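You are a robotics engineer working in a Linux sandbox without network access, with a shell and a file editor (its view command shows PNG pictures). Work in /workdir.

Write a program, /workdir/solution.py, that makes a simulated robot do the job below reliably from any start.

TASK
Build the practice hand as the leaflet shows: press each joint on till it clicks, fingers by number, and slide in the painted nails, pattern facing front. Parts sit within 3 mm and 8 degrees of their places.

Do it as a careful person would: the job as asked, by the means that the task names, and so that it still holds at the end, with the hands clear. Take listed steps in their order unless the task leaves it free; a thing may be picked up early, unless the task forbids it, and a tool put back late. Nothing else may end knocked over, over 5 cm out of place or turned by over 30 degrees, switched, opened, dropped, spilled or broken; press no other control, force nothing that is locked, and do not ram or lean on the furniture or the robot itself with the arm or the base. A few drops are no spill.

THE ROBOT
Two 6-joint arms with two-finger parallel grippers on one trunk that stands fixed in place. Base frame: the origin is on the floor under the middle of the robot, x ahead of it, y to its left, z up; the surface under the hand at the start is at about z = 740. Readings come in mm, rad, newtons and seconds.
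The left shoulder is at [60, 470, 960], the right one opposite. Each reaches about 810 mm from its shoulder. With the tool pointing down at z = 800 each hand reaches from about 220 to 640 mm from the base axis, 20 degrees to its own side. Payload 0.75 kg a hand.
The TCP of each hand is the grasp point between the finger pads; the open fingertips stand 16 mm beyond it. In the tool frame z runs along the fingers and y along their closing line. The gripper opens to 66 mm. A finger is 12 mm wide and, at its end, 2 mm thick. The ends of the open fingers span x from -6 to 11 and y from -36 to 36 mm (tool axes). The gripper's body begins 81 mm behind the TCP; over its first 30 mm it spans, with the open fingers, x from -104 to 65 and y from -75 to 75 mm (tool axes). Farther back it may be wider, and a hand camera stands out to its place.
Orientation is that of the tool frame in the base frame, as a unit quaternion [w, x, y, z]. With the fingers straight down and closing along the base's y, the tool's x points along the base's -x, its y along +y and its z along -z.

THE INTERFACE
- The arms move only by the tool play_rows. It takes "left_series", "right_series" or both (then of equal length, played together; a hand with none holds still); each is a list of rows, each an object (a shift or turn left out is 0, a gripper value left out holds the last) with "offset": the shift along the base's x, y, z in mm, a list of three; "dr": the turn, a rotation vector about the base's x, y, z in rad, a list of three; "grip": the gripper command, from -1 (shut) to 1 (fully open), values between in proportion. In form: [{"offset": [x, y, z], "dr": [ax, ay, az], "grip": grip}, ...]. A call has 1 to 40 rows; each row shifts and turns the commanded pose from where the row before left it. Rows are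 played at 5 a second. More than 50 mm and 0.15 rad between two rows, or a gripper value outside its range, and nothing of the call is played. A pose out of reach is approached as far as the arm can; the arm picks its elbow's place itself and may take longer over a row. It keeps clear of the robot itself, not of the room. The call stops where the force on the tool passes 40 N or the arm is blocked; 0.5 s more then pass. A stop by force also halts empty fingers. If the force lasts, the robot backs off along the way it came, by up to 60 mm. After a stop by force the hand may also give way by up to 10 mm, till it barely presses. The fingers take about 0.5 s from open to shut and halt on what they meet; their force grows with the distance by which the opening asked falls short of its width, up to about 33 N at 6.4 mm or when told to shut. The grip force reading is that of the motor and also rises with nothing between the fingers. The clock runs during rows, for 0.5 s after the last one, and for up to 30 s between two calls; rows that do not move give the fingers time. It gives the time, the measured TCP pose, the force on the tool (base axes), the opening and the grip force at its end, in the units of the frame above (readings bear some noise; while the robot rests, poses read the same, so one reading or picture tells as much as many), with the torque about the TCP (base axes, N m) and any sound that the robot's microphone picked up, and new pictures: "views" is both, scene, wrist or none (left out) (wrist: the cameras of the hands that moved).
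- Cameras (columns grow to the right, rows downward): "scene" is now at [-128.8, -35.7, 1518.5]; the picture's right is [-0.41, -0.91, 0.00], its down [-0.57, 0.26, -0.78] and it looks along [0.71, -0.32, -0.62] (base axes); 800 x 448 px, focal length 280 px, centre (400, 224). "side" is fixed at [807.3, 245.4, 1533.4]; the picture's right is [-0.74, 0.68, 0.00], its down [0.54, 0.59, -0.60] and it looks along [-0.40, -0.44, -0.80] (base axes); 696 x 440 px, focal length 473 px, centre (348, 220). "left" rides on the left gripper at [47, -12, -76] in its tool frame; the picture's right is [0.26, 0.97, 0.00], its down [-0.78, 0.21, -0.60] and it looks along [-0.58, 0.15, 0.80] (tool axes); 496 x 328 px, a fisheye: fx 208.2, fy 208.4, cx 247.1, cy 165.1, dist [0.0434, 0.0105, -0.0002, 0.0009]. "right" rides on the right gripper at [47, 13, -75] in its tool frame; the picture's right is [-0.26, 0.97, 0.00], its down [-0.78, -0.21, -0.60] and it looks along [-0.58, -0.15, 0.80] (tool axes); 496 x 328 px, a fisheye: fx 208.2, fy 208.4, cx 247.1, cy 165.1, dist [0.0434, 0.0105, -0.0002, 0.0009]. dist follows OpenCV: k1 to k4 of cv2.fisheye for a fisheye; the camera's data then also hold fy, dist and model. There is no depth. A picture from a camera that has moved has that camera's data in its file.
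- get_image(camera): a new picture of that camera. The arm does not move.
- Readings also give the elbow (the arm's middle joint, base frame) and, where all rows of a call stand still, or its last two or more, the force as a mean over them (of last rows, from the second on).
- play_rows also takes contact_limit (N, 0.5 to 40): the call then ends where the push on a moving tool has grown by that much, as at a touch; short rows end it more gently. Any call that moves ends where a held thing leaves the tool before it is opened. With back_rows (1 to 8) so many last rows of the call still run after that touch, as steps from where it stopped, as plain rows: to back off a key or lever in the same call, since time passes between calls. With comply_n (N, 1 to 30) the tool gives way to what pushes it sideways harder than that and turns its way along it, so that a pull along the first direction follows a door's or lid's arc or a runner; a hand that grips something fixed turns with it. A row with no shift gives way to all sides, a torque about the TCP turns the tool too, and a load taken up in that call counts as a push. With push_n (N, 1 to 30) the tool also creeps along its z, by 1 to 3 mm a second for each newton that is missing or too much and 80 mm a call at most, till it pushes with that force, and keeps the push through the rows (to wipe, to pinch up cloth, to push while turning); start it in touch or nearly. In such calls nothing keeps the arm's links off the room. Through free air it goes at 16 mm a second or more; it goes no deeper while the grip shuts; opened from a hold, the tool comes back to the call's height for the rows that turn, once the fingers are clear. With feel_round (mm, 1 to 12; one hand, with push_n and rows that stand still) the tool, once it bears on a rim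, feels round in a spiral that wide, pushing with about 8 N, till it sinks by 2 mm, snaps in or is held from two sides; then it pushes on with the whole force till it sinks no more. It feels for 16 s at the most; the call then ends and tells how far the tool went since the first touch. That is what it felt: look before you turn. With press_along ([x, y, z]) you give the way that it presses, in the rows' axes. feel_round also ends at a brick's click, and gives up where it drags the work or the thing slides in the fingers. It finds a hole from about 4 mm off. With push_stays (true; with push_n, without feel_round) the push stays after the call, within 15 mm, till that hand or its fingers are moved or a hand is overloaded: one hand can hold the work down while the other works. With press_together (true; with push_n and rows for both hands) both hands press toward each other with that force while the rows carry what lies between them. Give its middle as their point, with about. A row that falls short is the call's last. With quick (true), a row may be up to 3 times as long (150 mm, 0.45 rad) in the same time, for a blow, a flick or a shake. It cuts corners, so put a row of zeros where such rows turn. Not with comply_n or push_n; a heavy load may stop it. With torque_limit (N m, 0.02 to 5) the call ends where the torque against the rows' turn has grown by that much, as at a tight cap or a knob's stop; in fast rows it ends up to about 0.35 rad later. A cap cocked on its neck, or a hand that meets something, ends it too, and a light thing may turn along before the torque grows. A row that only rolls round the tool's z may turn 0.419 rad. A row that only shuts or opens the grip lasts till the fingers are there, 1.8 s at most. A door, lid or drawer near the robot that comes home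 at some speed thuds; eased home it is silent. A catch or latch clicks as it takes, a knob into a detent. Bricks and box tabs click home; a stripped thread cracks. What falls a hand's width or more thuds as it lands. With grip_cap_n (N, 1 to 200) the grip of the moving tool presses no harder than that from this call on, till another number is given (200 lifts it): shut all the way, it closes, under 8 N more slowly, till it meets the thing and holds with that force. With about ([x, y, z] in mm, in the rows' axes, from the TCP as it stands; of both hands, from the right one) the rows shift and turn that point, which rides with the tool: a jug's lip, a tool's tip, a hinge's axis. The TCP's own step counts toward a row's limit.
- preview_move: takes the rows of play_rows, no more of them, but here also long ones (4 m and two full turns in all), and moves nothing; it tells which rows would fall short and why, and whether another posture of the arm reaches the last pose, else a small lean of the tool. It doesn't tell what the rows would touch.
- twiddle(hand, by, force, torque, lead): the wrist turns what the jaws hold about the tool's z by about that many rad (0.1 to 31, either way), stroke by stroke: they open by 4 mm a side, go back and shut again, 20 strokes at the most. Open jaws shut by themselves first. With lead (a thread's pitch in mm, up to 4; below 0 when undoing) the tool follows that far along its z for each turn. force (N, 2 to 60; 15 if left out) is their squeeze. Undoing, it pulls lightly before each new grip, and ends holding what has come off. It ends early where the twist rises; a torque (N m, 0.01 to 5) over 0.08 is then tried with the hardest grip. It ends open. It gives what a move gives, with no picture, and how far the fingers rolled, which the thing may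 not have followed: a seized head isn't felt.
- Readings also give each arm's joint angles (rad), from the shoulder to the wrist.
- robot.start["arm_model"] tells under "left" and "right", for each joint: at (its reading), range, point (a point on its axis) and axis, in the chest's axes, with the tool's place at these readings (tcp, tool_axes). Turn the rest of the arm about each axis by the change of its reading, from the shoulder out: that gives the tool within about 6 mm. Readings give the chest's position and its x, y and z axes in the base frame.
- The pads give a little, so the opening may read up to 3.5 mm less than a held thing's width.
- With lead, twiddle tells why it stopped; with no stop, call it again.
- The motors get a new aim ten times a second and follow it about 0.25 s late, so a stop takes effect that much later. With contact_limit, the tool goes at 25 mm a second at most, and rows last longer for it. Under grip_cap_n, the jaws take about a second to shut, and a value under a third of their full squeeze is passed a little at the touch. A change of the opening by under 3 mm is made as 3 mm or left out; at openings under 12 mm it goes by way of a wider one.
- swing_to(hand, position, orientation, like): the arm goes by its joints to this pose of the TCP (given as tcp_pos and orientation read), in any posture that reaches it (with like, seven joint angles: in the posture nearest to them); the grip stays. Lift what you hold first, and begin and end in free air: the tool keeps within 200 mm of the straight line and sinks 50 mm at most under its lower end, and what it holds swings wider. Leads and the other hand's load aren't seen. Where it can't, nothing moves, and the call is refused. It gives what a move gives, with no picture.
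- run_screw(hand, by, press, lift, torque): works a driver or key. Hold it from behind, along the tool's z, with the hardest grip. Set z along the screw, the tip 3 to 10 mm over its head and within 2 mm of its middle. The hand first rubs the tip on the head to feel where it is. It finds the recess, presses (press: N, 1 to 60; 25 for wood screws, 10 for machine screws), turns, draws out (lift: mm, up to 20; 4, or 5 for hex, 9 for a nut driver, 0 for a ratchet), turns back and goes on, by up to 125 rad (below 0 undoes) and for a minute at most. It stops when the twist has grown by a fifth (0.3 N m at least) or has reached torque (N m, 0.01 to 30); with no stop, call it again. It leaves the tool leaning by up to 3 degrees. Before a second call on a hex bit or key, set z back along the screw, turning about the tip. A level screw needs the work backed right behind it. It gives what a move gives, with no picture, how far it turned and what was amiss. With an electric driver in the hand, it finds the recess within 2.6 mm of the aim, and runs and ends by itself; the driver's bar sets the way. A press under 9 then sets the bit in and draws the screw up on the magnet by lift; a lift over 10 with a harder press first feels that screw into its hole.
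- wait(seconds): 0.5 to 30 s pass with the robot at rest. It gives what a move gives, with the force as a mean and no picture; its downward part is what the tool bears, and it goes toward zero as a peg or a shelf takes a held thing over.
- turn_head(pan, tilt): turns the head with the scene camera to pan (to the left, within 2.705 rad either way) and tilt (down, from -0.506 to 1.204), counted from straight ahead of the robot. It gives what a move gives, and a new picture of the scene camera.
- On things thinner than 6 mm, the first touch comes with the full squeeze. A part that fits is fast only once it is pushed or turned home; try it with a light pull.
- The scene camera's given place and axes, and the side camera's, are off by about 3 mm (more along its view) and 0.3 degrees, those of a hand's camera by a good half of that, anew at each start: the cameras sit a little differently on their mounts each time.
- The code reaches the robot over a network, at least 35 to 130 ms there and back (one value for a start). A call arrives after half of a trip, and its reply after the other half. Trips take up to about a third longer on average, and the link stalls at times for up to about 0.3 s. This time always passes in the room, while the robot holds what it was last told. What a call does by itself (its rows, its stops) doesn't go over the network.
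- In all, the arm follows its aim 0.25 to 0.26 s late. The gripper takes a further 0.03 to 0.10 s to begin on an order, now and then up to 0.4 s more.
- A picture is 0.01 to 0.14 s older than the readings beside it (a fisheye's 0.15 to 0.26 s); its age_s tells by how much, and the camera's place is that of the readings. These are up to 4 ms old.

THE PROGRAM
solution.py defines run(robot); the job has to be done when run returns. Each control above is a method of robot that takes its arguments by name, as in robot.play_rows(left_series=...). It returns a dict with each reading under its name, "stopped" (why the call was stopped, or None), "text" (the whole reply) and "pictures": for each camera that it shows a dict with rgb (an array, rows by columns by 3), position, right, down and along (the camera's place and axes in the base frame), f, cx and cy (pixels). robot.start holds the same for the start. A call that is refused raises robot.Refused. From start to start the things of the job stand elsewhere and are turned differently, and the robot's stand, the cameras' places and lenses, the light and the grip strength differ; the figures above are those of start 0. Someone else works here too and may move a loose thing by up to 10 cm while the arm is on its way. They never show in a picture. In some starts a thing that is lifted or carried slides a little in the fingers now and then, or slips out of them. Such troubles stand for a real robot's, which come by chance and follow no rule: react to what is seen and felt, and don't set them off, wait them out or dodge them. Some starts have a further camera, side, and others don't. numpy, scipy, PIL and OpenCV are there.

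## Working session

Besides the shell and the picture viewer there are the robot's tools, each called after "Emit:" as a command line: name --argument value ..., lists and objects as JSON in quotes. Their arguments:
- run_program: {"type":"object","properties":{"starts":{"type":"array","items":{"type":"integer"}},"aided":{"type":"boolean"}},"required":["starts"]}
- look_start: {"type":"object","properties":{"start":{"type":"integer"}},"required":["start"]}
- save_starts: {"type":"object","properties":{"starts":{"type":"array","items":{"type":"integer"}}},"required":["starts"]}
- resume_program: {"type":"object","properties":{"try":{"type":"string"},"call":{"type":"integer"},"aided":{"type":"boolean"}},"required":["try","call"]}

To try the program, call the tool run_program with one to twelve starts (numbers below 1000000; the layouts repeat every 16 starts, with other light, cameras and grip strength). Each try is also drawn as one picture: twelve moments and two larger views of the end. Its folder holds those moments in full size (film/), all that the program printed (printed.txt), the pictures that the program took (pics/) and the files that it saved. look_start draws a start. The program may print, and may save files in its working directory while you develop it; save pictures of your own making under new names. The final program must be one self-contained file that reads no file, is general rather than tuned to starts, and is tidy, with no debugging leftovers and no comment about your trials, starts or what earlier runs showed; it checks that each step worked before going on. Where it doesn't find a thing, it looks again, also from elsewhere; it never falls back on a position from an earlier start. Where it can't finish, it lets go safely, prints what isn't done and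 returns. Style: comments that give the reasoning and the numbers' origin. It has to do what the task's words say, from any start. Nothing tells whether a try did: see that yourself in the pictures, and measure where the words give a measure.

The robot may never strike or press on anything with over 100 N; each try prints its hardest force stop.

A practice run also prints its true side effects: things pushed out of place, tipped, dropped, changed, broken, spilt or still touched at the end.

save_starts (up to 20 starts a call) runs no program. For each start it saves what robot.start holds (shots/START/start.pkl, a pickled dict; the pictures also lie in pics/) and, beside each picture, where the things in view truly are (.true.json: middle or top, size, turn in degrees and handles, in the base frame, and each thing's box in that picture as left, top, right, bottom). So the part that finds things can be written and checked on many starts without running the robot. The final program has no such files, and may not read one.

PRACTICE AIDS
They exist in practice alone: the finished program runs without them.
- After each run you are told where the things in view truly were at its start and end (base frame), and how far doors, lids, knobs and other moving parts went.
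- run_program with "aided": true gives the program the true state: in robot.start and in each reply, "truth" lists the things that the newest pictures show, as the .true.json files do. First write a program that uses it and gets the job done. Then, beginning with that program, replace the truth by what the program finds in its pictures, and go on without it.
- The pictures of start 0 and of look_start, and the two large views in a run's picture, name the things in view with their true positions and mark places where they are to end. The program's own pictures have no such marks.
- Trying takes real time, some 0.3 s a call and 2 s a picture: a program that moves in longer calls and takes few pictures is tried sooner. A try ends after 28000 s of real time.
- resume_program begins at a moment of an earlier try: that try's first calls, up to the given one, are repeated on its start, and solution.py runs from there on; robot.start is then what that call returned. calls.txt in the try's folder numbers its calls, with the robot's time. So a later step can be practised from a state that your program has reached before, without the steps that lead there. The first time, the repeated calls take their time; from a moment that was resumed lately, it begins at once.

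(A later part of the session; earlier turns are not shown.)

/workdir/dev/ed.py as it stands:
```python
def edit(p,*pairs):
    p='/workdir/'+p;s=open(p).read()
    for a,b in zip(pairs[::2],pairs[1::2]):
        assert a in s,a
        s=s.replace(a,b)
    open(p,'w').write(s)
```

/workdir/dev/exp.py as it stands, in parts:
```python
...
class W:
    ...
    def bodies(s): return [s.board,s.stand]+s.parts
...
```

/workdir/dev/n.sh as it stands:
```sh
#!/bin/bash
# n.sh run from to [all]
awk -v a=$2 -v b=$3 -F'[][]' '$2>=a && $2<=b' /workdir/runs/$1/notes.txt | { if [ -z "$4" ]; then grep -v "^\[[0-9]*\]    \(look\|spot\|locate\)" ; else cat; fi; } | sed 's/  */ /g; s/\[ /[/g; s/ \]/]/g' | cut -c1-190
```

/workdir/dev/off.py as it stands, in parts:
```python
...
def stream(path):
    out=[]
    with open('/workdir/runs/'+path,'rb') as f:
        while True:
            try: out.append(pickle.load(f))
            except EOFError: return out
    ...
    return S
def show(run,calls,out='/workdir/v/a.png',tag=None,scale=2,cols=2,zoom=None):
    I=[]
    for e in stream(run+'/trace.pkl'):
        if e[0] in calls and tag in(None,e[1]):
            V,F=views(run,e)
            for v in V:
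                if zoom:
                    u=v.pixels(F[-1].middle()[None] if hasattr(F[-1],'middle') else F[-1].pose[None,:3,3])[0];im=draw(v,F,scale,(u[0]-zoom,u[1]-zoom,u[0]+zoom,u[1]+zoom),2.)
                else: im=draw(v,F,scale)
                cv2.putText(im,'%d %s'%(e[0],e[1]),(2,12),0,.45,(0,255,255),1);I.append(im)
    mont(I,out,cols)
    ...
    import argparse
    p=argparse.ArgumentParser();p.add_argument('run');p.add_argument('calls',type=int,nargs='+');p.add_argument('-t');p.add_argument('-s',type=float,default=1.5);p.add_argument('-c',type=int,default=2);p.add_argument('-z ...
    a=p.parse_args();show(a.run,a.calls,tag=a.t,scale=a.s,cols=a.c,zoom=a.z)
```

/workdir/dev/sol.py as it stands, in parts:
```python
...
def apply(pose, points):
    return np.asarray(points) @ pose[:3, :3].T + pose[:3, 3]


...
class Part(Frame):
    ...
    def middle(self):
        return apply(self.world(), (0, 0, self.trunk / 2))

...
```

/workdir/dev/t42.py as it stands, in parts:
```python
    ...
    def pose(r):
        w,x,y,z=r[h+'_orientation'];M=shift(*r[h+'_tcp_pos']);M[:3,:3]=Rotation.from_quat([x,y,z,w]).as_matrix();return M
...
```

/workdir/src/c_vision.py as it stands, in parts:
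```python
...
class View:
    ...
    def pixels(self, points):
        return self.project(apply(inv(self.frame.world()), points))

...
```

Emit:
resume_program --try "039_start20" --call 416 --aided true

```text
start 20: the program ran to its end; ended at 2540 s after 820 calls; force stops 0; side effects: none; picture: runs/044_start20/film.png
truly, at the start (base frame, mm): wrist cuff middle [499.0, 63.0, 759.0], turned 16.0 degrees; painted nail middle [605.0, -238.0, 769.0], turned -90.0 degrees; painted nail middle [605.0, -318.0, 769.0], turned -90.0 degrees; painted nail middle [605.0, -198.0, 769.0], turned -90.0 degrees; painted nail middle [605.0, -158.0, 769.0], turned -90.0 degrees; painted nail middle [605.0, -278.0, 769.0], turned -90.0 degrees; practice palm middle [588.0, 138.0, 795.0], turned -90.0 degrees; practice thumb middle [377.0, -273.0, 748.0], turned -173.0 degrees; practice fingertip middle [538.0, -158.0, 766.0], turned -90.0 degrees; practice finger middle [475.0, -158.0, 774.0], turned -90.0 degrees; practice fingertip middle [573.0, -209.0, 757.0], turned -146.0 degrees; practice finger middle [457.0, -321.0, 756.0], turned -19.0 degrees; practice fingertip middle [538.0, -238.0, 766.0], turned -90.0 degrees; practice finger middle [475.0, -198.0, 776.0], turned -90.0 degrees; practice fingertip middle [678.0, -248.0, 749.0], turned 14.0 degrees; practice finger middle [475.0, -238.0, 770.0], turned -90.0 degrees
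truly, at the end (base frame, mm): wrist cuff middle [540.0, -47.0, 777.0], turned -87.0 degrees; painted nail middle [531.0, 26.0, 901.0], turned -85.0 degrees; painted nail middle [56.0, -164.0, 47.0], turned -35.0 degrees; painted nail middle [604.0, -158.0, 769.0], turned -90.0 degrees; painted nail middle [539.0, -85.0, 942.0], turned -85.0 degrees; practice palm middle [539.0, -31.0, 835.0], turned -86.0 degrees; practice thumb middle [535.0, 27.0, 859.0], turned -87.0 degrees; practice fingertip middle [535.0, 27.0, 887.0], turned -82.0 degrees; practice finger middle [537.0, -8.0, 900.0], turned -83.0 degrees; practice fingertip middle [538.0, -8.0, 936.0], turned -85.0 degrees; practice finger middle [539.0, -34.0, 904.0], turned -82.0 degrees; practice fingertip middle [539.0, -33.0, 945.0], turned -84.0 degrees; practice finger middle [540.0, -59.0, 902.0], turned -86.0 degrees; practice fingertip middle [540.0, -59.0, 940.0], turned -89.0 degrees; practice finger middle [542.0, -84.0, 895.0], turned -84.0 degrees; practice fingertip middle [542.0, -84.0, 927.0], turned -85.0 degrees
nail 2: the right hand was stopped: stopped in row 4 (right hand): the held thing left the tool; the commanded pose is now the measured one
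nail 2: the nail 2 was not found
nail 2: the nail 2 was not found
nail 2: the nail 2 was not found
nail 2: the nail 2 was not found
nail 2: the nail 2 was not found
stopped early
calls 1236 real 1657 s cpu 62
```

```bash
cd /workdir; dev/n.sh 044_start20 416 1000 | grep -v "\] to \|in hand\|gripped\|watch" | cut -c1-130 | sed 's/\. / /g; s/\.\]/]/g' | head -150
```

```text
[416] ===== tip 1 t=825
[416] tip [545.2 -150.6 765.8] right 2.6 az75 t15H [4.5 -1.2 17.9]
[432] put [-0.4 2 1.2 0.7 -0.3 0] [-3.5 -3.8 3.9] at [390 40 757.6] az35 t14H
[434] tip [390 40 757.6] left 0.1 az-105 t37 [-0.2 -0.1 20.1]
[450] miss [1.4 1.2 2.9 -0.3 -0.3 1.2]
[464] check [-0.8 -0.6 -0.6 -0.4 0.1 0.3]
[471] bear 6.0 [0.2 0.8 6.7] [-2.1 3.5 5.4] [-0.3 0.7 -0.1]
[472] bear 12.0 [0.4 1 6.5] [-1.2 2.8 13.2] [-0.3 0.5 -0.1]
[473] bear 18.0 [-0 1.5 5.4] [-0.4 1.4 17.3] [-0.1 0.4 0.1]
[474] bear 24.0 [-0.4 1.3 4.3] [1.7 1.9 21.2] [-0.4 0.2 -0]
[475] bear 29.0 [-0.4 1.4 2.9] [4.3 -0.2 28.2] [-0.2 0.3 -0.2]
[476] bear 33.0 [-3.1 1.3 -0.9] [1 4.1 27] [-0.5 0.2 0]
[477] TEXT ['heard: snap'] None
[477] bear 37.0 [-11.3 1.5 -12.2] [2.1 2.9 29.1] [-1.1 -0.8 -0.5]
[478] on tip 1 [-7 1.1 -10.4 0.7 0.4 -0.3] click
[481] ===== tip 5 t=963
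[481] tip [517.5 -355.5 749.3] right 6.7 az150 t0 [0.5 11.3 20.9] makeshift
[499] put [-1.4 0.7 0.8 0.5 -0 0.8] [-4.9 -4.3 3.6] at [390 -60 748.8] az136 t17H lying
[501] tip [390 -60 748.8] right 2.6 az-30 t45 [0 10.3 19.3]
[515] put [2.1 1.4 2.2 1.3 -0.4 -0.9] [1.5 0.2 4.9] at [390 -60 757.6] az90 t45H
[517] tip [390 -60 757.6] right 0.1 az-15 t37 [0.2 -0.1 20.1]
[532] miss [0.2 -0.8 -2.5 -0.3 1 0.2]
[543] check [0.4 -1.2 1.1 -1.1 1.8 0.2]
[550] bear 6.0 [-0.3 0 4.5] [-3.2 -1.5 6.4] [-1.7 2.2 0.1]
[551] bear 12.0 [-0.5 0.2 2.1] [4 0.4 12.4] [-1.6 1.9 0.2]
[552] TEXT ['heard: snap'] None
[552] bear 18.0 [-0.6 0.4 0.6] [4.1 1.1 18.1] [-1.8 1.7 0.3]
[553] on tip 5 [-0.3 0.2 1 2.1 1 0] click
[556] ===== tip 2 t=1112
[556] tip [579.7 -202 756.7] right 6.5 az-41 t10H [1.7 12.2 26.5] makeshift
[571] put [3.2 -0.9 3.7 1 -1.3 -0] [2.7 1 10.9] at [390 -60 748.8] az-84 t10 lying
[573] tip [390 -60 748.8] right 3.2 az90 t53 [0 9.4 20.7]
[587] put [0.9 1.5 1.1 -0.5 0.7 0.3] [1.4 0.1 5.2] at [390 -60 757.6] az104 t37H
[589] tip [390 -60 757.6] right 0.7 az-14 t37 [0.2 -0.1 26.1]
[604] miss [0.9 1.9 -0.9 1.3 0 1.9]
[607] miss [0.6 0.7 6 -0.5 -0.6 -0.1]
[610] miss [-0 -2.3 -2.6 0.1 0.6 1.5]
[620] check [-0.8 2 3.1 0.4 0.3 -0.5]
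[628] bear 6.0 [0.4 -0.4 6.3] [-3.6 -1.8 1.6] [0.1 0.6 -0.7]
[629] bear 12.0 [0.1 -0.3 6] [4.8 3.1 9.9] [0.1 0.6 -0.6]
[630] bear 18.0 [0 -0.6 3.9] [-1.1 -0.2 14.8] [0.2 0.4 -0.5]
[631] TEXT ['heard: snap'] None
[631] bear 24.0 [0.2 -0.6 -0.2] [10.4 8.4 21.1] [0.1 0.5 -0.6]
[632] on tip 2 [1.7 -2.7 1.4 0.2 -0.9 1.1] click
[635] ===== tip 4 t=1272
[635] tip [685.3 -240.7 749.3] right 7.3 az15 t30 [-4 12.8 17] makeshift
[650] put [0.4 0.8 0.7 0.2 -0.3 0.6] [-3 -4.3 3.2] at [390 -60 748.8] az-5 t30 lying
[652] tip [390 -60 748.8] right 3.3 az90 t53 [0 9.4 20.7]
[666] put [1.3 1.1 2.5 -0.2 0.6 -0.3] [-3.6 -1.7 5.8] at [390 -160 757.6] az88 t37H
[668] tip [390 -160 757.6] right 0.8 az0 t45 [1.1 -0 26]
[683] miss [0.4 1.7 -3.5 -0 -0.2 1.1]
[692] check [-0.4 -0.4 -0.6 -1.5 1 0.5]
[702] bear 6.0 [-0.1 0.2 6.3] [-5.5 -2.3 9.2] [-2.8 1.1 -0]
[703] bear 12.0 [-0.3 0.4 6.1] [2.4 0.1 15.6] [-2.8 1.1 -0]
[704] bear 18.0 [-0.3 0.3 4.5] [6.4 2.4 20.4] [-3.2 0.8 0.1]
[705] TEXT ['heard: snap'] None
[705] bear 24.0 [-0.8 0.4 -0.2] [6.4 3.5 24.8] [-3.4 0.4 0.4]
[706] on tip 4 [-0.4 -0.3 0.2 1.5 2 0.2] click
[709] ===== tip 3 t=1424
[709] tip [544.9 -230.9 765.8] right 2.0 az90 t45 [1.1 -0 20]
[725] miss [-2.9 3.9 11.2 1.2 -1 1.1]
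[728] miss [0.5 -0.7 -12.1 -1.4 0.1 0.1]
[731] miss [-0.7 -0.9 -0.6 -0.4 1 0]
[738] check [0.3 -0.8 2.2 0.1 0 -0.8]
[744] bear 6.0 [0.6 -0.5 6.5] [-0.5 1.5 1.2] [-0.1 0.3 -1.6]
[745] bear 12.0 [-0.6 -0.5 4.6] [10.4 7.5 8.6] [-0.3 0.3 -1]
[746] TEXT ['heard: snap'] None
[746] bear 18.0 [-0.5 -0.7 1.3] [0.3 1.4 8.8] [-0.3 -0.1 -1]
[747] seat [-0.6 -0.3 -0.2] [8.9 6.4 10.9]
[748] on tip 3 [2.4 -1.1 1.2 0.1 -0.7 1.5] click
[751] ===== nail 1 t=1495
[751] nail 1 [611.6 -230.8 768.8] right 2.8 az0 t60 [-0 -6.9 40]
[767] miss [-3.3 2.1 -6.2 0.6 -0.6 -0.7]
[770] miss [2.3 -1.1 5.2 0.7 -1.6 0.6]
[776] check [0.3 0.3 2.2 -0.1 -0.7 2.3]
[785] seat [0.4 0.4 -0.9] [2 3.5 6.7]
[786] on nail 1 [0.7 0.3 -0.7 0 0.4 -2]
[789] ===== nail 5 t=1564
[789] nail 5 [611.5 -270.8 768.8] right 0.6 az89 t45 [4.6 -0 41.5]
[806] miss [1.9 -0.2 -2.6 -0.7 -0.7 -0.6]
[813] check [0.6 -0.8 -0.9 -1.3 -0.4 -0.2]
[818] seat [-0.8 0.7 -0.5] [2.9 -0.2 7.5]
[819] on nail 5 [-0.4 1.2 -0.4 0 1.9 0.5]
[822] ===== nail 2 t=1627
[822] nail 2 [611.4 -310.8 768.8] right 4.0 az0 t52 [-0 -5.7 40.9]
[838] miss [-2.4 3.5 -8.5 -1.4 1 1.2]
[841] miss [1.5 -2.2 5.4 0.1 -1.8 3.2]
[844] miss [-1.4 0.4 -4.7 -0.7 0.6 2.9]
[847] miss [0.2 0.1 -1.1 0.1 0.4 6.3]
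[854] check [0.3 1.2 1.6 -0.4 -0.5 7.8]
[857] miss [-0.4 -1.1 -1.3 -0.5 1.4 5.7]
[860] miss [-1.4 -0.3 -1 0.7 2 7]
[863] miss [0.3 0.7 -2 -0.5 -0.7 -3.2]
[866] miss [0.6 0.1 7 1.1 -1.6 1]
[872] check [1.1 -0.8 -0.1 0.8 -2.1 0.5]
[881] held up [-1.5 -3 9.7] [3.2 -1.2 -0 0.7 -3.2 0.9]
[885] miss [-0.4 -4.2 -2.2 -1 1.7 -0.3]
[892] check [0.6 0.2 0.1 -1.1 1 -1.8]
[900] held up [-1.3 -3.1 9.2] [3.2 -0.9 -0.1 0.7 -1.9 -1.4]
[904] miss [0.2 -1.7 5.3 0.1 1.6 -1.8]
[905] TEXT ['heard: thud', 'stopped in row 4 (right hand): the held thing left the tool; the commanded pose is now the measured on
[905] TROUBLE the right hand was stopped: stopped in row 4 (right hand): the held thing left the tool; the commanded pose is now t
[906] TEXT ['heard: thud'] None
[907] ===== nail 2 t=1755
[978] TROUBLE the nail 2 was not found
[980] ===== nail 2 t=1930
```

```bash
cd /workdir; dev/n.sh 044_start20 464 481 all | cut -c1-170 | sed 's/\. / /g; s/\.\]/]/g' | grep -v "bear"; echo; dev/n.sh 044_start20 822 906 all | grep "locate\|\] to \|gripped\|watch\|in hand" | cut -c1-130 | sed 's/\. / /g; s/\.\]/]/g'; python dev/off.py 044_start20 847 854 872 881 -t look -s 4 -z 45 -c 4
```

```text
[464] locate tip 57/70 [-0 0 -0.1 0 0.3 -0.3]
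[464] look l board 151/155 stand 34/38 palm 162/223 finger3 36/45 finger2 23/34 finger1 65/96 finger4 35/45 finger5 33/52 tip 57/69 [-0 0.5 0.5 0.1 0 0] stand [-0.7 -1
[464] check [-0.8 -0.6 -0.6 -0.4 0.1 0.3]
[465] to 13.1 [0.9 -1.2 12.8] [4.3 -3.5 0.4] owed 0.0
[466] to 10.8 [-1.1 1.6 11.6] [1.8 -2.7 2.4] owed 0.9
[467] to 9.6 [-0.4 0.1 8.6] [3.1 -2.2 1.9] owed 0.0
[468] to 6.6 [-0.4 0.9 7] [2.2 -1.4 6.5] owed 0.5
[469] to 0.0 [0.1 1.7 6.6] [-0.1 2.8 9.2] owed 6.6
[470] to 0.0 [0.7 1.5 6.5] [-1.8 3 12.6] owed 13.1
[477] TEXT ['heard: snap'] None
[478] on tip 1 [-7 1.1 -10.4 0.7 0.4 -0.3] click
[481] look r board 43/43 stand 14/15 palm 98/135 finger3 36/44 tip 20/28 finger2 26/37 finger1 17/24 finger4 37/45 finger5 39/52 [0.4 0.3 -0 0 0.1 0.1] stand [-0.8 -0.5
[481] ===== tip 5 t=963
[481] tip [517.5 -355.5 749.3] right 6.7 az150 t0 [0.5 11.3 20.9] makeshift

[825] locate nail 2 32/32 [-0.2 0.1 -0 0 0.2 0.2]
[830] gripped 9.7 [1.3 -0.4 0.5 0.4 -0.5 0.1] [1.3 0.4 4.1]
[832] locate nail 2 36/37 [-0.5 0.3 -0.8 -0.3 0.9 0.6]
[832] in hand [1.4 -0.3 0.2 -0.7 0.8 0.2]
[835] watch az-90 t72 220.0
[838] locate nail 2 42/57 [-0.2 -0.7 0.6 1.2 0.7 -0.7]
[841] locate nail 2 45/56 [-0.2 -0.9 0.4 -0.5 0 -0.4]
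[844] locate nail 2 52/57 [0 0.2 -0.1 -0.1 0.2 -2.2]
[847] locate nail 2 48/54 [0 -0.2 0.6 0.5 -0.3 -2.9]
[854] locate nail 2 55/56 [0 -0.7 -0.2 -0.8 -0.2 -1.1]
[857] locate nail 2 51/57 [-0.1 0.8 0 -0.6 0.5 -2.9]
[860] locate nail 2 51/54 [-0.1 0.6 -0.1 0.9 -0.8 -4.5]
[863] locate nail 2 46/61 [0.3 -0.8 0.3 0.5 0.2 1]
[866] locate nail 2 52/63 [0.2 -0.4 0.1 -0.6 -0.2 0.5]
[872] locate nail 2 50/61 [0.1 -0.6 0.1 0.3 0.6 1]
[873] to 13.6 [-1.4 -2 11.9] [2.4 3.2 1.7] owed 0.0
[874] to 9.9 [-1.6 -1.1 9.6] [0.3 2.5 5.2] owed 0.0
[875] to 7.6 [-1.9 -0.6 9.6] [0.2 4.7 5.7] owed 2.0
[876] to 7.6 [-2 -0.7 9.5] [0.1 4.1 5.7] owed 3.9
[877] to 7.5 [-1.8 -1.1 9.5] [1 5.4 4.7] owed 5.9
[878] to 7.5 [-1.7 -0.9 9.5] [0.4 5 5.9] owed 7.9
[879] to 7.5 [-1.9 -0.6 9.5] [-0.4 6.1 5.1] owed 9.9
[881] locate nail 2 48/62 [0.6 -1.3 -0.1 -1.5 -0.8 0.3]
[885] locate nail 2 50/61 [-0.2 0.8 -0 0.3 0.1 0.6]
[892] locate nail 2 50/64 [0.3 -0.4 -0.1 -0.6 -0.7 -0.1]
[893] to 13.4 [-1.2 -1.1 9.6] [-6.8 -6.1 0.4] owed 0.0
[894] to 7.6 [-2.3 -0.3 9.9] [-2.3 0.8 4.3] owed 2.4
[895] to 7.9 [-2 -1.1 9.8] [2.6 6.3 2.5] owed 4.3
[896] to 7.8 [-2.1 -0.7 9.9] [1.3 5.3 3.6] owed 6.3
[897] to 7.9 [-2.2 -0.6 9.8] [1.1 4.6 3.4] owed 8.2
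[898] to 7.8 [-1.4 -0.7 9.7] [0.8 6.8 3.2] owed 10.1
[900] locate nail 2 52/62 [0.5 -1.7 -0.2 -1.5 -0.8 -1.3]
[904] locate nail 2 49/61 [-0.3 0.9 0.3 0.3 0.2 1]
```

View /workdir/v/a.png

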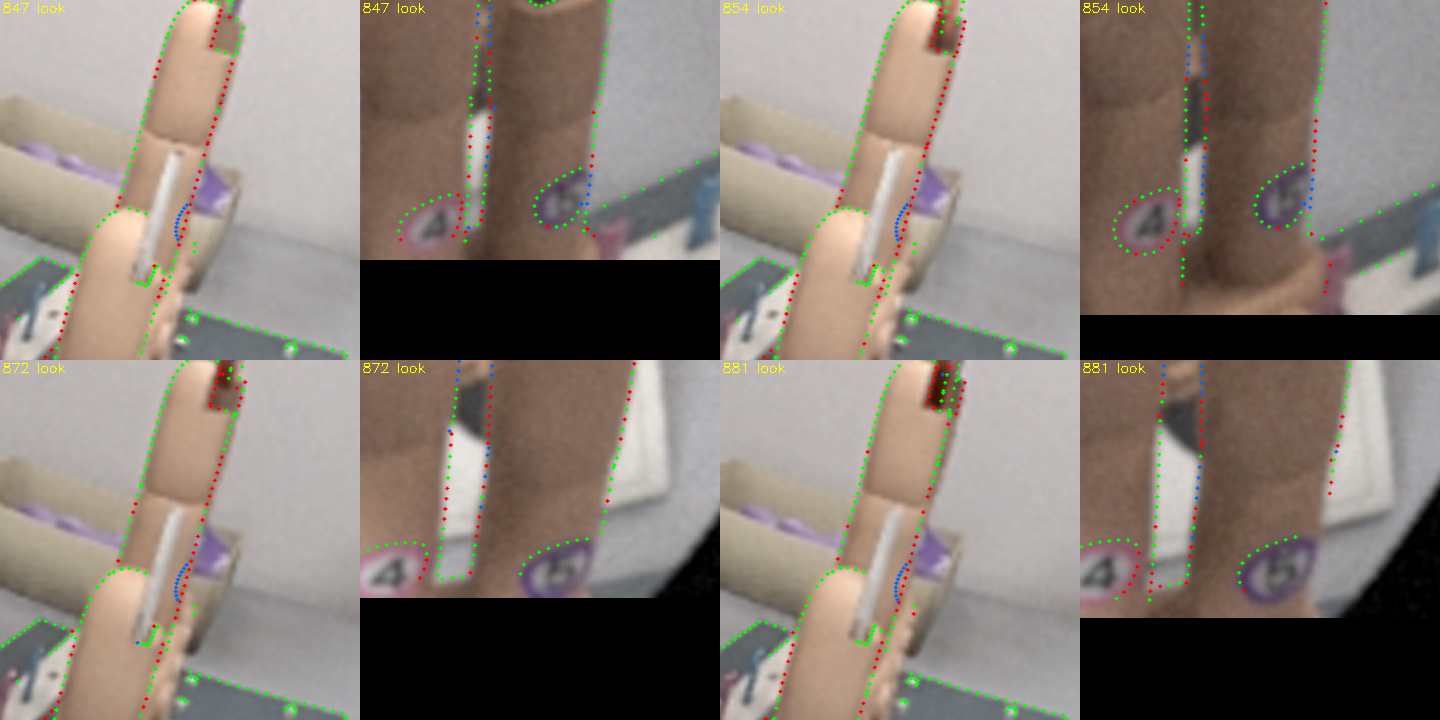

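```bash
cd /workdir; python - <<'E'
import sys;sys.path.insert(0,'dev')
from ed import edit
edit('dev/off.py',"cols=2,zoom=None):","cols=2,zoom=None,name=None):",
"u=v.pixels(F[-1].middle()[None] if hasattr(F[-1],'middle') else F[-1].pose[None,:3,3])[0]",
"near=lambda b:norm(b.pose[:3,3]-v.bodies[-4+2*('left' in V[-1].file)*0].pose[:3,3]);C=[b for b in v.bodies if b.name==name] or F[-1:];b=max(C,key=lambda b:b.pose[2,3]);u=v.pixels(apply(b.pose,[(0,0,8)]))[0]",
"zoom=a.z)","zoom=a.z,name=a.n)","p.add_argument('-t');","p.add_argument('-t');p.add_argument('-n');")
E
python dev/off.py 044_start20 847 854 872 881 -t look -s 4 -z 45 -c 4 -n "nail 2"
```

```text
(no output)
```

View /workdir/v/a.png

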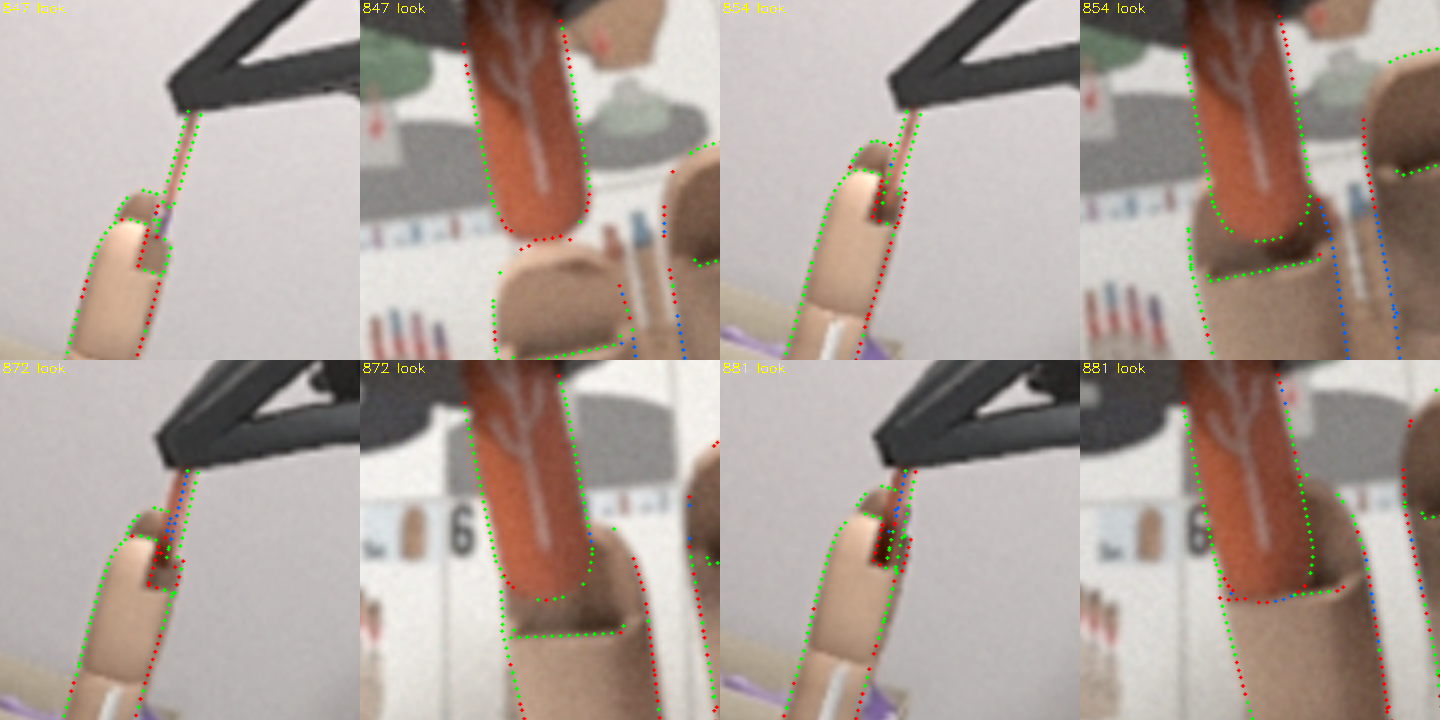

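```bash
cd /workdir; python - <<'E'
import sys;sys.path.insert(0,'dev')
from off import *
C=stream('044_start20/calls.pkl')
print([(n,r['right_gripper_width']) for n,k,kw,r in C if (757<=n<=787 or 795<=n<=820 or 829<=n<=906) and n%3==0 or 899<n<906])
for n,k,kw,r in C:
    if n in(760,767,776,832,838,847,854,860,872,881,892,900,904) and r.get('truth'):
        w,x,y,z=r['right_orientation'];M=Rotation.from_quat([x,y,z,w]).as_matrix()
        print(n,'tool yaw %.1f'%np.degrees(np.arctan2(M[1,1],M[0,1])),[(t['centre'],t.get('turn_deg',t.get('turn'))) for t in r['truth'] if 'nail' in t['name'] and norm(np.array(t['centre'])-r['right_tcp_pos'])<40])
print([t for t in C[-1][3].get('truth',[])][:1], [r['truth'][0] for n,k,kw,r in C if r.get('truth')][0])
E
python dev/off.py 044_start20 892 900 904 -t look -s 4 -z 55 -c 3 -n "nail 2"
```

```text
[(759, 9.9), (762, 9.8), (765, 9.8), (768, 9.8), (771, 9.8), (774, 9.8), (777, 9.8), (780, 9.8), (783, 9.8), (786, 9.8), (795, 10.6), (798, 1.0), (801, 1.0), (804, 1.0), (807, 1.0), (810, 1.0), (813, 1.0), (816, 1.0), (819, 1.0), (831, 9.6), (834, 9.7), (837, 9.6), (840, 9.6), (843, 9.6), (846, 9.6), (849, 9.6), (852, 9.6), (855, 9.6), (858, 9.6), (861, 9.6), (864, 9.6), (867, 9.6), (870, 9.6), (873, 9.6), (876, 9.6), (879, 9.6), (882, 9.6), (885, 9.6), (888, 9.6), (891, 9.6), (894, 9.5), (897, 9.5), (900, 9.6), (901, 9.5), (902, 9.5), (903, 9.5), (904, 9.5), (905, 0.0), (906, 0.0)]
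760 tool yaw 88.7 [([606.0, -236.0, 796.0], None)]
767 tool yaw 96.3 [([532.0, 23.0, 935.0], None)]
776 tool yaw 95.5 [([529.0, 25.0, 916.0], None)]
832 tool yaw 89.3 [([605.0, -318.0, 794.0], None)]
838 tool yaw 94.5 [([533.0, -13.0, 986.0], None)]
847 tool yaw 101.4 [([531.0, -9.0, 978.0], None)]
854 tool yaw 101.3 [([531.0, -10.0, 965.0], None)]
860 tool yaw 114.7 [([532.0, -9.0, 979.0], None)]
872 tool yaw 119.1 [([532.0, -8.0, 967.0], None)]
881 tool yaw 120.3 [([533.0, -7.0, 961.0], None)]
892 tool yaw 121.8 [([533.0, -9.0, 967.0], None)]
900 tool yaw 123.1 [([533.0, -8.0, 961.0], None)]
904 tool yaw 121.6 [([534.0, -8.0, 972.0], None)]
[{'name': 'wrist cuff', 'centre': [540.0, -47.0, 777.0], 'size': [57.0, 42.0, 22.0], 'yaw': -87.0, 'tilt': 0, 'foot_top_z': [766.0, 788.0]}] {'name': 'wrist cuff', 'centre': [541.0, -48.0, 777.0], 'size': [57.0, 42.0, 22.0], 'yaw': -89.0, 'tilt': 0, 'foot_top_z': [766.0, 788.0]}
```

View /workdir/v/a.png

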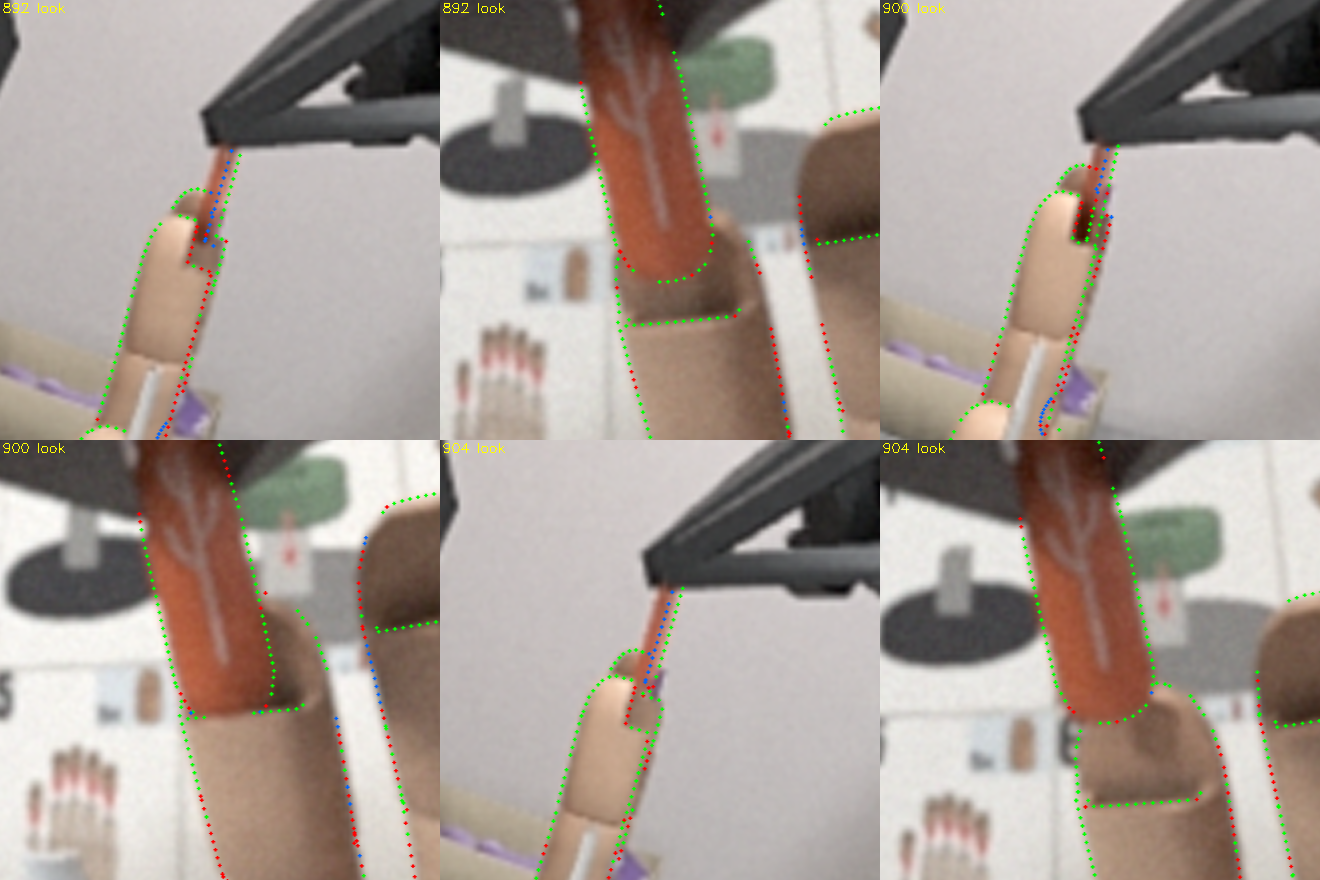

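```bash
cd /workdir; python - <<'E'
import sys;sys.path.insert(0,'dev')
from off import *
C=stream('044_start20/calls.pkl')
for n,k,kw,r in C:
    if (756<n<790 or 828<n<906) and r.get('truth') and 'right_series' in kw:
        w,x,y,z=r['right_orientation'];M=Rotation.from_quat([x,y,z,w]).as_matrix()
        print(n,'tool yaw %.1f'%np.degrees(np.arctan2(M[1,1],M[0,1])),[(t['centre'],t['yaw'],t['tilt'],t['size']) for t in r['truth'] if 'nail' in t['name'] and norm(np.array(t['centre'])-r['right_tcp_pos'])<40])
print([ (n,kw) for n,k,kw,r in C if n==905])
E
```

```text
757 tool yaw 88.1 [([604.0, -238.0, 769.0], -90.0, 0, [12.0, 2.0, 38.0]), ([604.0, -278.0, 769.0], -90.0, 0, [12.0, 2.0, 38.0])]
758 tool yaw 88.8 [([604.0, -238.0, 769.0], -90.0, 0, [12.0, 2.0, 38.0]), ([604.0, -278.0, 769.0], -90.0, 0, [12.0, 2.0, 38.0])]
759 tool yaw 88.6 [([604.0, -237.0, 769.0], -90.0, 3, [12.0, 2.0, 38.0]), ([604.0, -278.0, 769.0], -90.0, 0, [12.0, 2.0, 38.0])]
760 tool yaw 88.7 [([606.0, -236.0, 796.0], -90.0, 2, [12.0, 2.0, 38.0])]
761 tool yaw 88.7 [([606.0, -236.0, 796.0], -90.0, 2, [12.0, 2.0, 38.0])]
762 tool yaw 96.7 [([527.0, 27.0, 931.0], -83.0, 3, [12.0, 2.0, 38.0])]
763 tool yaw 96.8 [([527.0, 27.0, 931.0], -83.0, 3, [12.0, 2.0, 38.0])]
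764 tool yaw 96.4 [([532.0, 24.0, 934.0], -84.0, 1, [12.0, 2.0, 38.0])]
767 tool yaw 96.3 [([532.0, 23.0, 935.0], -84.0, 1, [12.0, 2.0, 38.0])]
768 tool yaw 95.6 [([527.0, 26.0, 924.0], -84.0, 1, [12.0, 2.0, 38.0])]
770 tool yaw 95.6 [([527.0, 26.0, 923.0], -84.0, 1, [12.0, 2.0, 38.0])]
771 tool yaw 95.7 [([532.0, 24.0, 922.0], -84.0, 1, [12.0, 2.0, 38.0])]
772 tool yaw 95.4 [([528.0, 26.0, 918.0], -85.0, 2, [12.0, 2.0, 38.0])]
773 tool yaw 95.8 [([530.0, 25.0, 918.0], -84.0, 2, [12.0, 2.0, 38.0])]
774 tool yaw 95.4 [([529.0, 25.0, 916.0], -85.0, 1, [12.0, 2.0, 38.0])]
776 tool yaw 95.5 [([529.0, 25.0, 916.0], -85.0, 1, [12.0, 2.0, 38.0])]
777 tool yaw 95.8 [([529.0, 27.0, 915.0], -84.0, 2, [12.0, 2.0, 38.0])]
778 tool yaw 95.9 [([531.0, 27.0, 915.0], -84.0, 1, [12.0, 2.0, 38.0])]
779 tool yaw 95.5 [([530.0, 26.0, 913.0], -84.0, 1, [12.0, 2.0, 38.0])]
780 tool yaw 95.4 [([530.0, 26.0, 911.0], -85.0, 1, [12.0, 2.0, 38.0])]
781 tool yaw 95.4 [([530.0, 26.0, 911.0], -85.0, 1, [12.0, 2.0, 38.0])]
782 tool yaw 95.4 [([530.0, 26.0, 907.0], -84.0, 1, [12.0, 2.0, 38.0])]
783 tool yaw 95.6 [([530.0, 26.0, 903.0], -84.0, 1, [12.0, 2.0, 38.0])]
784 tool yaw 95.5 [([530.0, 25.0, 901.0], -84.0, 1, [12.0, 2.0, 38.0])]
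785 tool yaw 95.6 [([530.0, 25.0, 901.0], -84.0, 0, [12.0, 2.0, 38.0])]
786 tool yaw 95.7 [([530.0, 25.0, 901.0], -84.0, 1, [12.0, 2.0, 38.0])]
787 tool yaw 95.7 [([530.0, 25.0, 901.0], -84.0, 0, [12.0, 2.0, 38.0])]
788 tool yaw 95.4 []
829 tool yaw 89.0 [([604.0, -318.0, 769.0], -90.0, 0, [12.0, 2.0, 38.0])]
830 tool yaw 89.1 [([604.0, -318.0, 769.0], -90.0, 2, [12.0, 2.0, 38.0])]
831 tool yaw 89.3 [([605.0, -318.0, 794.0], -90.0, 2, [12.0, 2.0, 38.0])]
832 tool yaw 89.3 [([605.0, -318.0, 794.0], -90.0, 2, [12.0, 2.0, 38.0])]
833 tool yaw 95.0 [([529.0, -5.0, 989.0], -86.0, 0, [12.0, 2.0, 38.0])]
834 tool yaw 95.0 [([529.0, -5.0, 989.0], -86.0, 0, [12.0, 2.0, 38.0])]
835 tool yaw 94.4 [([533.0, -12.0, 985.0], -87.0, 1, [12.0, 2.0, 38.0])]
838 tool yaw 94.5 [([533.0, -13.0, 986.0], -87.0, 1, [12.0, 2.0, 38.0])]
839 tool yaw 95.7 [([530.0, -7.0, 972.0], -85.0, 2, [12.0, 2.0, 38.0])]
841 tool yaw 95.7 [([530.0, -7.0, 972.0], -85.0, 2, [12.0, 2.0, 38.0])]
842 tool yaw 98.7 [([532.0, -9.0, 982.0], -82.0, 1, [12.0, 2.0, 38.0])]
844 tool yaw 98.7 [([532.0, -10.0, 982.0], -82.0, 1, [12.0, 2.0, 38.0])]
845 tool yaw 101.4 [([531.0, -9.0, 978.0], -80.0, 1, [12.0, 2.0, 38.0])]
847 tool yaw 101.4 [([531.0, -9.0, 978.0], -80.0, 1, [12.0, 2.0, 38.0])]
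848 tool yaw 101.7 [([531.0, -9.0, 974.0], -79.0, 1, [12.0, 2.0, 38.0])]
849 tool yaw 101.8 [([531.0, -9.0, 973.0], -79.0, 1, [12.0, 2.0, 38.0])]
850 tool yaw 101.8 [([532.0, -11.0, 969.0], -79.0, 1, [12.0, 2.0, 38.0])]
851 tool yaw 101.0 [([530.0, -9.0, 969.0], -80.0, 1, [12.0, 2.0, 38.0])]
852 tool yaw 101.3 [([531.0, -10.0, 965.0], -79.0, 1, [12.0, 2.0, 38.0])]
854 tool yaw 101.3 [([531.0, -10.0, 965.0], -79.0, 1, [12.0, 2.0, 38.0])]
855 tool yaw 109.3 [([531.0, -8.0, 979.0], -71.0, 1, [12.0, 2.0, 38.0])]
857 tool yaw 109.3 [([531.0, -9.0, 979.0], -71.0, 1, [12.0, 2.0, 38.0])]
858 tool yaw 114.7 [([532.0, -9.0, 978.0], -66.0, 1, [12.0, 2.0, 38.0])]
860 tool yaw 114.7 [([532.0, -9.0, 979.0], -66.0, 1, [12.0, 2.0, 38.0])]
861 tool yaw 121.6 [([532.0, -10.0, 979.0], -59.0, 2, [12.0, 2.0, 38.0])]
863 tool yaw 121.6 [([532.0, -10.0, 979.0], -59.0, 2, [12.0, 2.0, 38.0])]
864 tool yaw 118.6 [([532.0, -9.0, 970.0], -62.0, 2, [12.0, 2.0, 38.0])]
866 tool yaw 118.6 [([532.0, -9.0, 970.0], -62.0, 2, [12.0, 2.0, 38.0])]
867 tool yaw 119.1 [([532.0, -8.0, 970.0], -62.0, 2, [12.0, 2.0, 38.0])]
868 tool yaw 119.0 [([532.0, -10.0, 967.0], -62.0, 2, [12.0, 2.0, 38.0])]
869 tool yaw 118.7 [([532.0, -8.0, 967.0], -62.0, 2, [12.0, 2.0, 38.0])]
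870 tool yaw 119.2 [([532.0, -8.0, 967.0], -62.0, 2, [12.0, 2.0, 38.0])]
872 tool yaw 119.1 [([532.0, -8.0, 967.0], -62.0, 2, [12.0, 2.0, 38.0])]
873 tool yaw 119.5 [([532.0, -7.0, 963.0], -61.0, 2, [12.0, 2.0, 38.0])]
874 tool yaw 119.7 [([533.0, -7.0, 961.0], -61.0, 3, [12.0, 2.0, 38.0])]
875 tool yaw 119.9 [([533.0, -7.0, 961.0], -61.0, 3, [12.0, 2.0, 38.0])]
876 tool yaw 120.0 [([533.0, -7.0, 961.0], -61.0, 3, [12.0, 2.0, 38.0])]
877 tool yaw 120.0 [([533.0, -7.0, 961.0], -61.0, 3, [12.0, 2.0, 38.0])]
878 tool yaw 120.1 [([533.0, -7.0, 961.0], -61.0, 3, [12.0, 2.0, 38.0])]
879 tool yaw 120.3 [([533.0, -7.0, 961.0], -60.0, 3, [12.0, 2.0, 38.0])]
881 tool yaw 120.3 [([533.0, -7.0, 961.0], -60.0, 3, [12.0, 2.0, 38.0])]
882 tool yaw 119.2 [([535.0, -13.0, 965.0], -62.0, 4, [12.0, 2.0, 38.0])]
883 tool yaw 121.2 [([534.0, -4.0, 980.0], -60.0, 0, [12.0, 2.0, 38.0])]
885 tool yaw 121.2 [([534.0, -4.0, 980.0], -60.0, 0, [12.0, 2.0, 38.0])]
886 tool yaw 121.6 [([534.0, -10.0, 977.0], -59.0, 0, [12.0, 2.0, 38.0])]
887 tool yaw 121.1 [([535.0, -11.0, 972.0], -60.0, 1, [12.0, 2.0, 38.0])]
888 tool yaw 121.2 [([531.0, -9.0, 969.0], -59.0, 0, [12.0, 2.0, 38.0])]
889 tool yaw 121.8 [([533.0, -8.0, 969.0], -59.0, 1, [12.0, 2.0, 38.0])]
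890 tool yaw 121.9 [([533.0, -9.0, 967.0], -59.0, 1, [12.0, 2.0, 38.0])]
892 tool yaw 121.8 [([533.0, -9.0, 967.0], -59.0, 1, [12.0, 2.0, 38.0])]
893 tool yaw 122.1 [([533.0, -8.0, 961.0], -59.0, 2, [12.0, 2.0, 38.0])]
894 tool yaw 122.3 [([534.0, -7.0, 961.0], -58.0, 2, [12.0, 2.0, 38.0])]
895 tool yaw 122.5 [([533.0, -7.0, 961.0], -58.0, 2, [12.0, 2.0, 38.0])]
896 tool yaw 123.0 [([533.0, -7.0, 961.0], -58.0, 2, [12.0, 2.0, 38.0])]
897 tool yaw 122.9 [([533.0, -7.0, 961.0], -58.0, 2, [12.0, 2.0, 38.0])]
898 tool yaw 122.9 [([533.0, -7.0, 961.0], -58.0, 2, [12.0, 2.0, 38.0])]
900 tool yaw 123.1 [([533.0, -8.0, 961.0], -58.0, 2, [12.0, 2.0, 38.0])]
901 tool yaw 121.9 [([533.0, -10.0, 961.0], -59.0, 2, [12.0, 2.0, 38.0])]
902 tool yaw 121.6 [([534.0, -8.0, 972.0], -59.0, 1, [12.0, 2.0, 38.0])]
904 tool yaw 121.6 [([534.0, -8.0, 972.0], -59.0, 1, [12.0, 2.0, 38.0])]
905 tool yaw 120.0 []
[(905, {'right_series': [{'offset': [1.918, 1.494, 4.813], 'dr': [0.00167, -0.0057, -0.00119]}, {'offset': [0.506, -0.709, 3.162], 'dr': [0.00118, 0.01802, -0.01595]}, {'offset': [0.043, -0.254, 1.492], 'dr': [0.00056, 0.00968, -0.00707]}, {'offset': [0.0, 0.0, 0.0], 'dr': [0.0, 0.0, 0.0]}, {'offset': [0.0, 0.0, 0.0], 'dr': [0.0, 0.0, 0.0]}, {'offset': [0.0, 0.0, 0.0], 'dr': [0.0, 0.0, 0.0]}]})]
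```

```bash
cd /workdir; cat > dev/tr.py <<'E'
"""true state per call: tr.py run a b name[,name] [hand]"""
from off import *
run,a,b,names=sys.argv[1],int(sys.argv[2]),int(sys.argv[3]),sys.argv[4].split(',');last=None
for n,k,kw,r in stream(run+'/calls.pkl'):
    h=next((h for h in SIDE if h+'_series' in kw),None)
    if a<=n<=b and h and r.get('truth') and h==(sys.argv[5:] or [h])[0]:
        p=np.array(r[h+'_tcp_pos']);out=[]
        for name in names:
            T=[t for t in r['truth'] if t['name'].endswith(name)]
            if T: t=min(T,key=lambda t:norm(t['centre']-p));out.append('%s %d,%d,%d y%d t%d'%(name,*t['centre'],t['yaw'],t['tilt']))
        if out!=last: print(n,h[0],'%.1f,%.1f,%.1f'%tuple(p),'w%.1f'%r[h+'_gripper_width'],' | '.join(out))
        last=out
E
python dev/tr.py 044_start20 467 480 tip,thumb,stand; python dev/tr.py 044_start20 628 633 tip,stand;python dev/tr.py 044_start20 702 707 tip,stand
```

```text
467 l 530.3,15.3,897.0 w18.1 tip 539,26,895 y-85 t4 | thumb 539,25,859 y-90 t0
468 l 530.9,15.2,895.6 w18.1 tip 539,26,893 y-85 t4 | thumb 540,25,859 y-90 t0
469 l 531.4,14.7,895.2 w18.0 tip 540,25,893 y-84 t2 | thumb 540,25,859 y-90 t0
470 l 530.8,14.2,895.1 w18.0 tip 540,25,893 y-83 t2 | thumb 540,25,859 y-90 t0
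471 l 530.9,14.6,895.2 w18.0 tip 540,25,893 y-84 t1 | thumb 540,25,859 y-90 t0
473 l 531.8,15.1,893.8 w18.0 tip 540,26,892 y-84 t1 | thumb 540,25,859 y-90 t0
474 l 531.7,15.3,892.7 w17.9 tip 540,26,891 y-84 t1 | thumb 540,26,859 y-90 t0
475 l 531.7,15.4,891.3 w17.9 tip 540,26,890 y-83 t1 | thumb 540,26,859 y-90 t0
476 l 531.5,18.0,887.4 w17.7 tip 539,29,887 y-82 t1 | thumb 540,28,858 y-89 t2
477 l 531.9,26.0,876.1 w17.6 tip 539,39,882 y-82 t6 | thumb 539,36,855 y-89 t6
478 l 530.6,21.7,877.9 w17.5 tip 539,35,884 y-82 t4 | thumb 539,32,856 y-89 t4
479 l 530.2,24.4,874.0 w29.5 tip 539,25,887 y-83 t0 | thumb 539,25,859 y-89 t0
480 l 530.7,25.2,897.0 w29.7 tip 540,25,887 y-83 t0 | thumb 539,25,859 y-89 t0
628 r 541.7,-12.3,954.5 w17.6 tip 540,-10,941 y-89 t1 | stand 542,-48,778 y-89 t0
630 r 541.6,-11.9,952.1 w17.5 tip 540,-10,939 y-90 t2 | stand 542,-48,778 y-89 t0
631 r 541.6,-12.1,948.0 w17.5 tip 540,-10,936 y-90 t2 | stand 542,-48,778 y-89 t0
632 r 539.6,-13.3,949.5 w17.5 tip 538,-11,937 y-90 t1 | stand 540,-47,778 y-87 t1
633 r 541.3,-12.3,950.7 w29.5 tip 538,-9,936 y-89 t0 | stand 540,-47,778 y-87 t0
702 r 544.8,-64.2,960.1 w16.7 tip 541,-61,945 y-89 t4
704 r 545.1,-64.2,958.3 w16.7 tip 541,-61,944 y-89 t5
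705 r 545.4,-63.8,953.6 w16.7 tip 541,-60,940 y-89 t3
706 r 544.2,-63.5,954.0 w16.7 tip 541,-60,940 y-89 t2
707 r 544.1,-63.9,953.5 w28.7 tip 541,-60,940 y-89 t1
```

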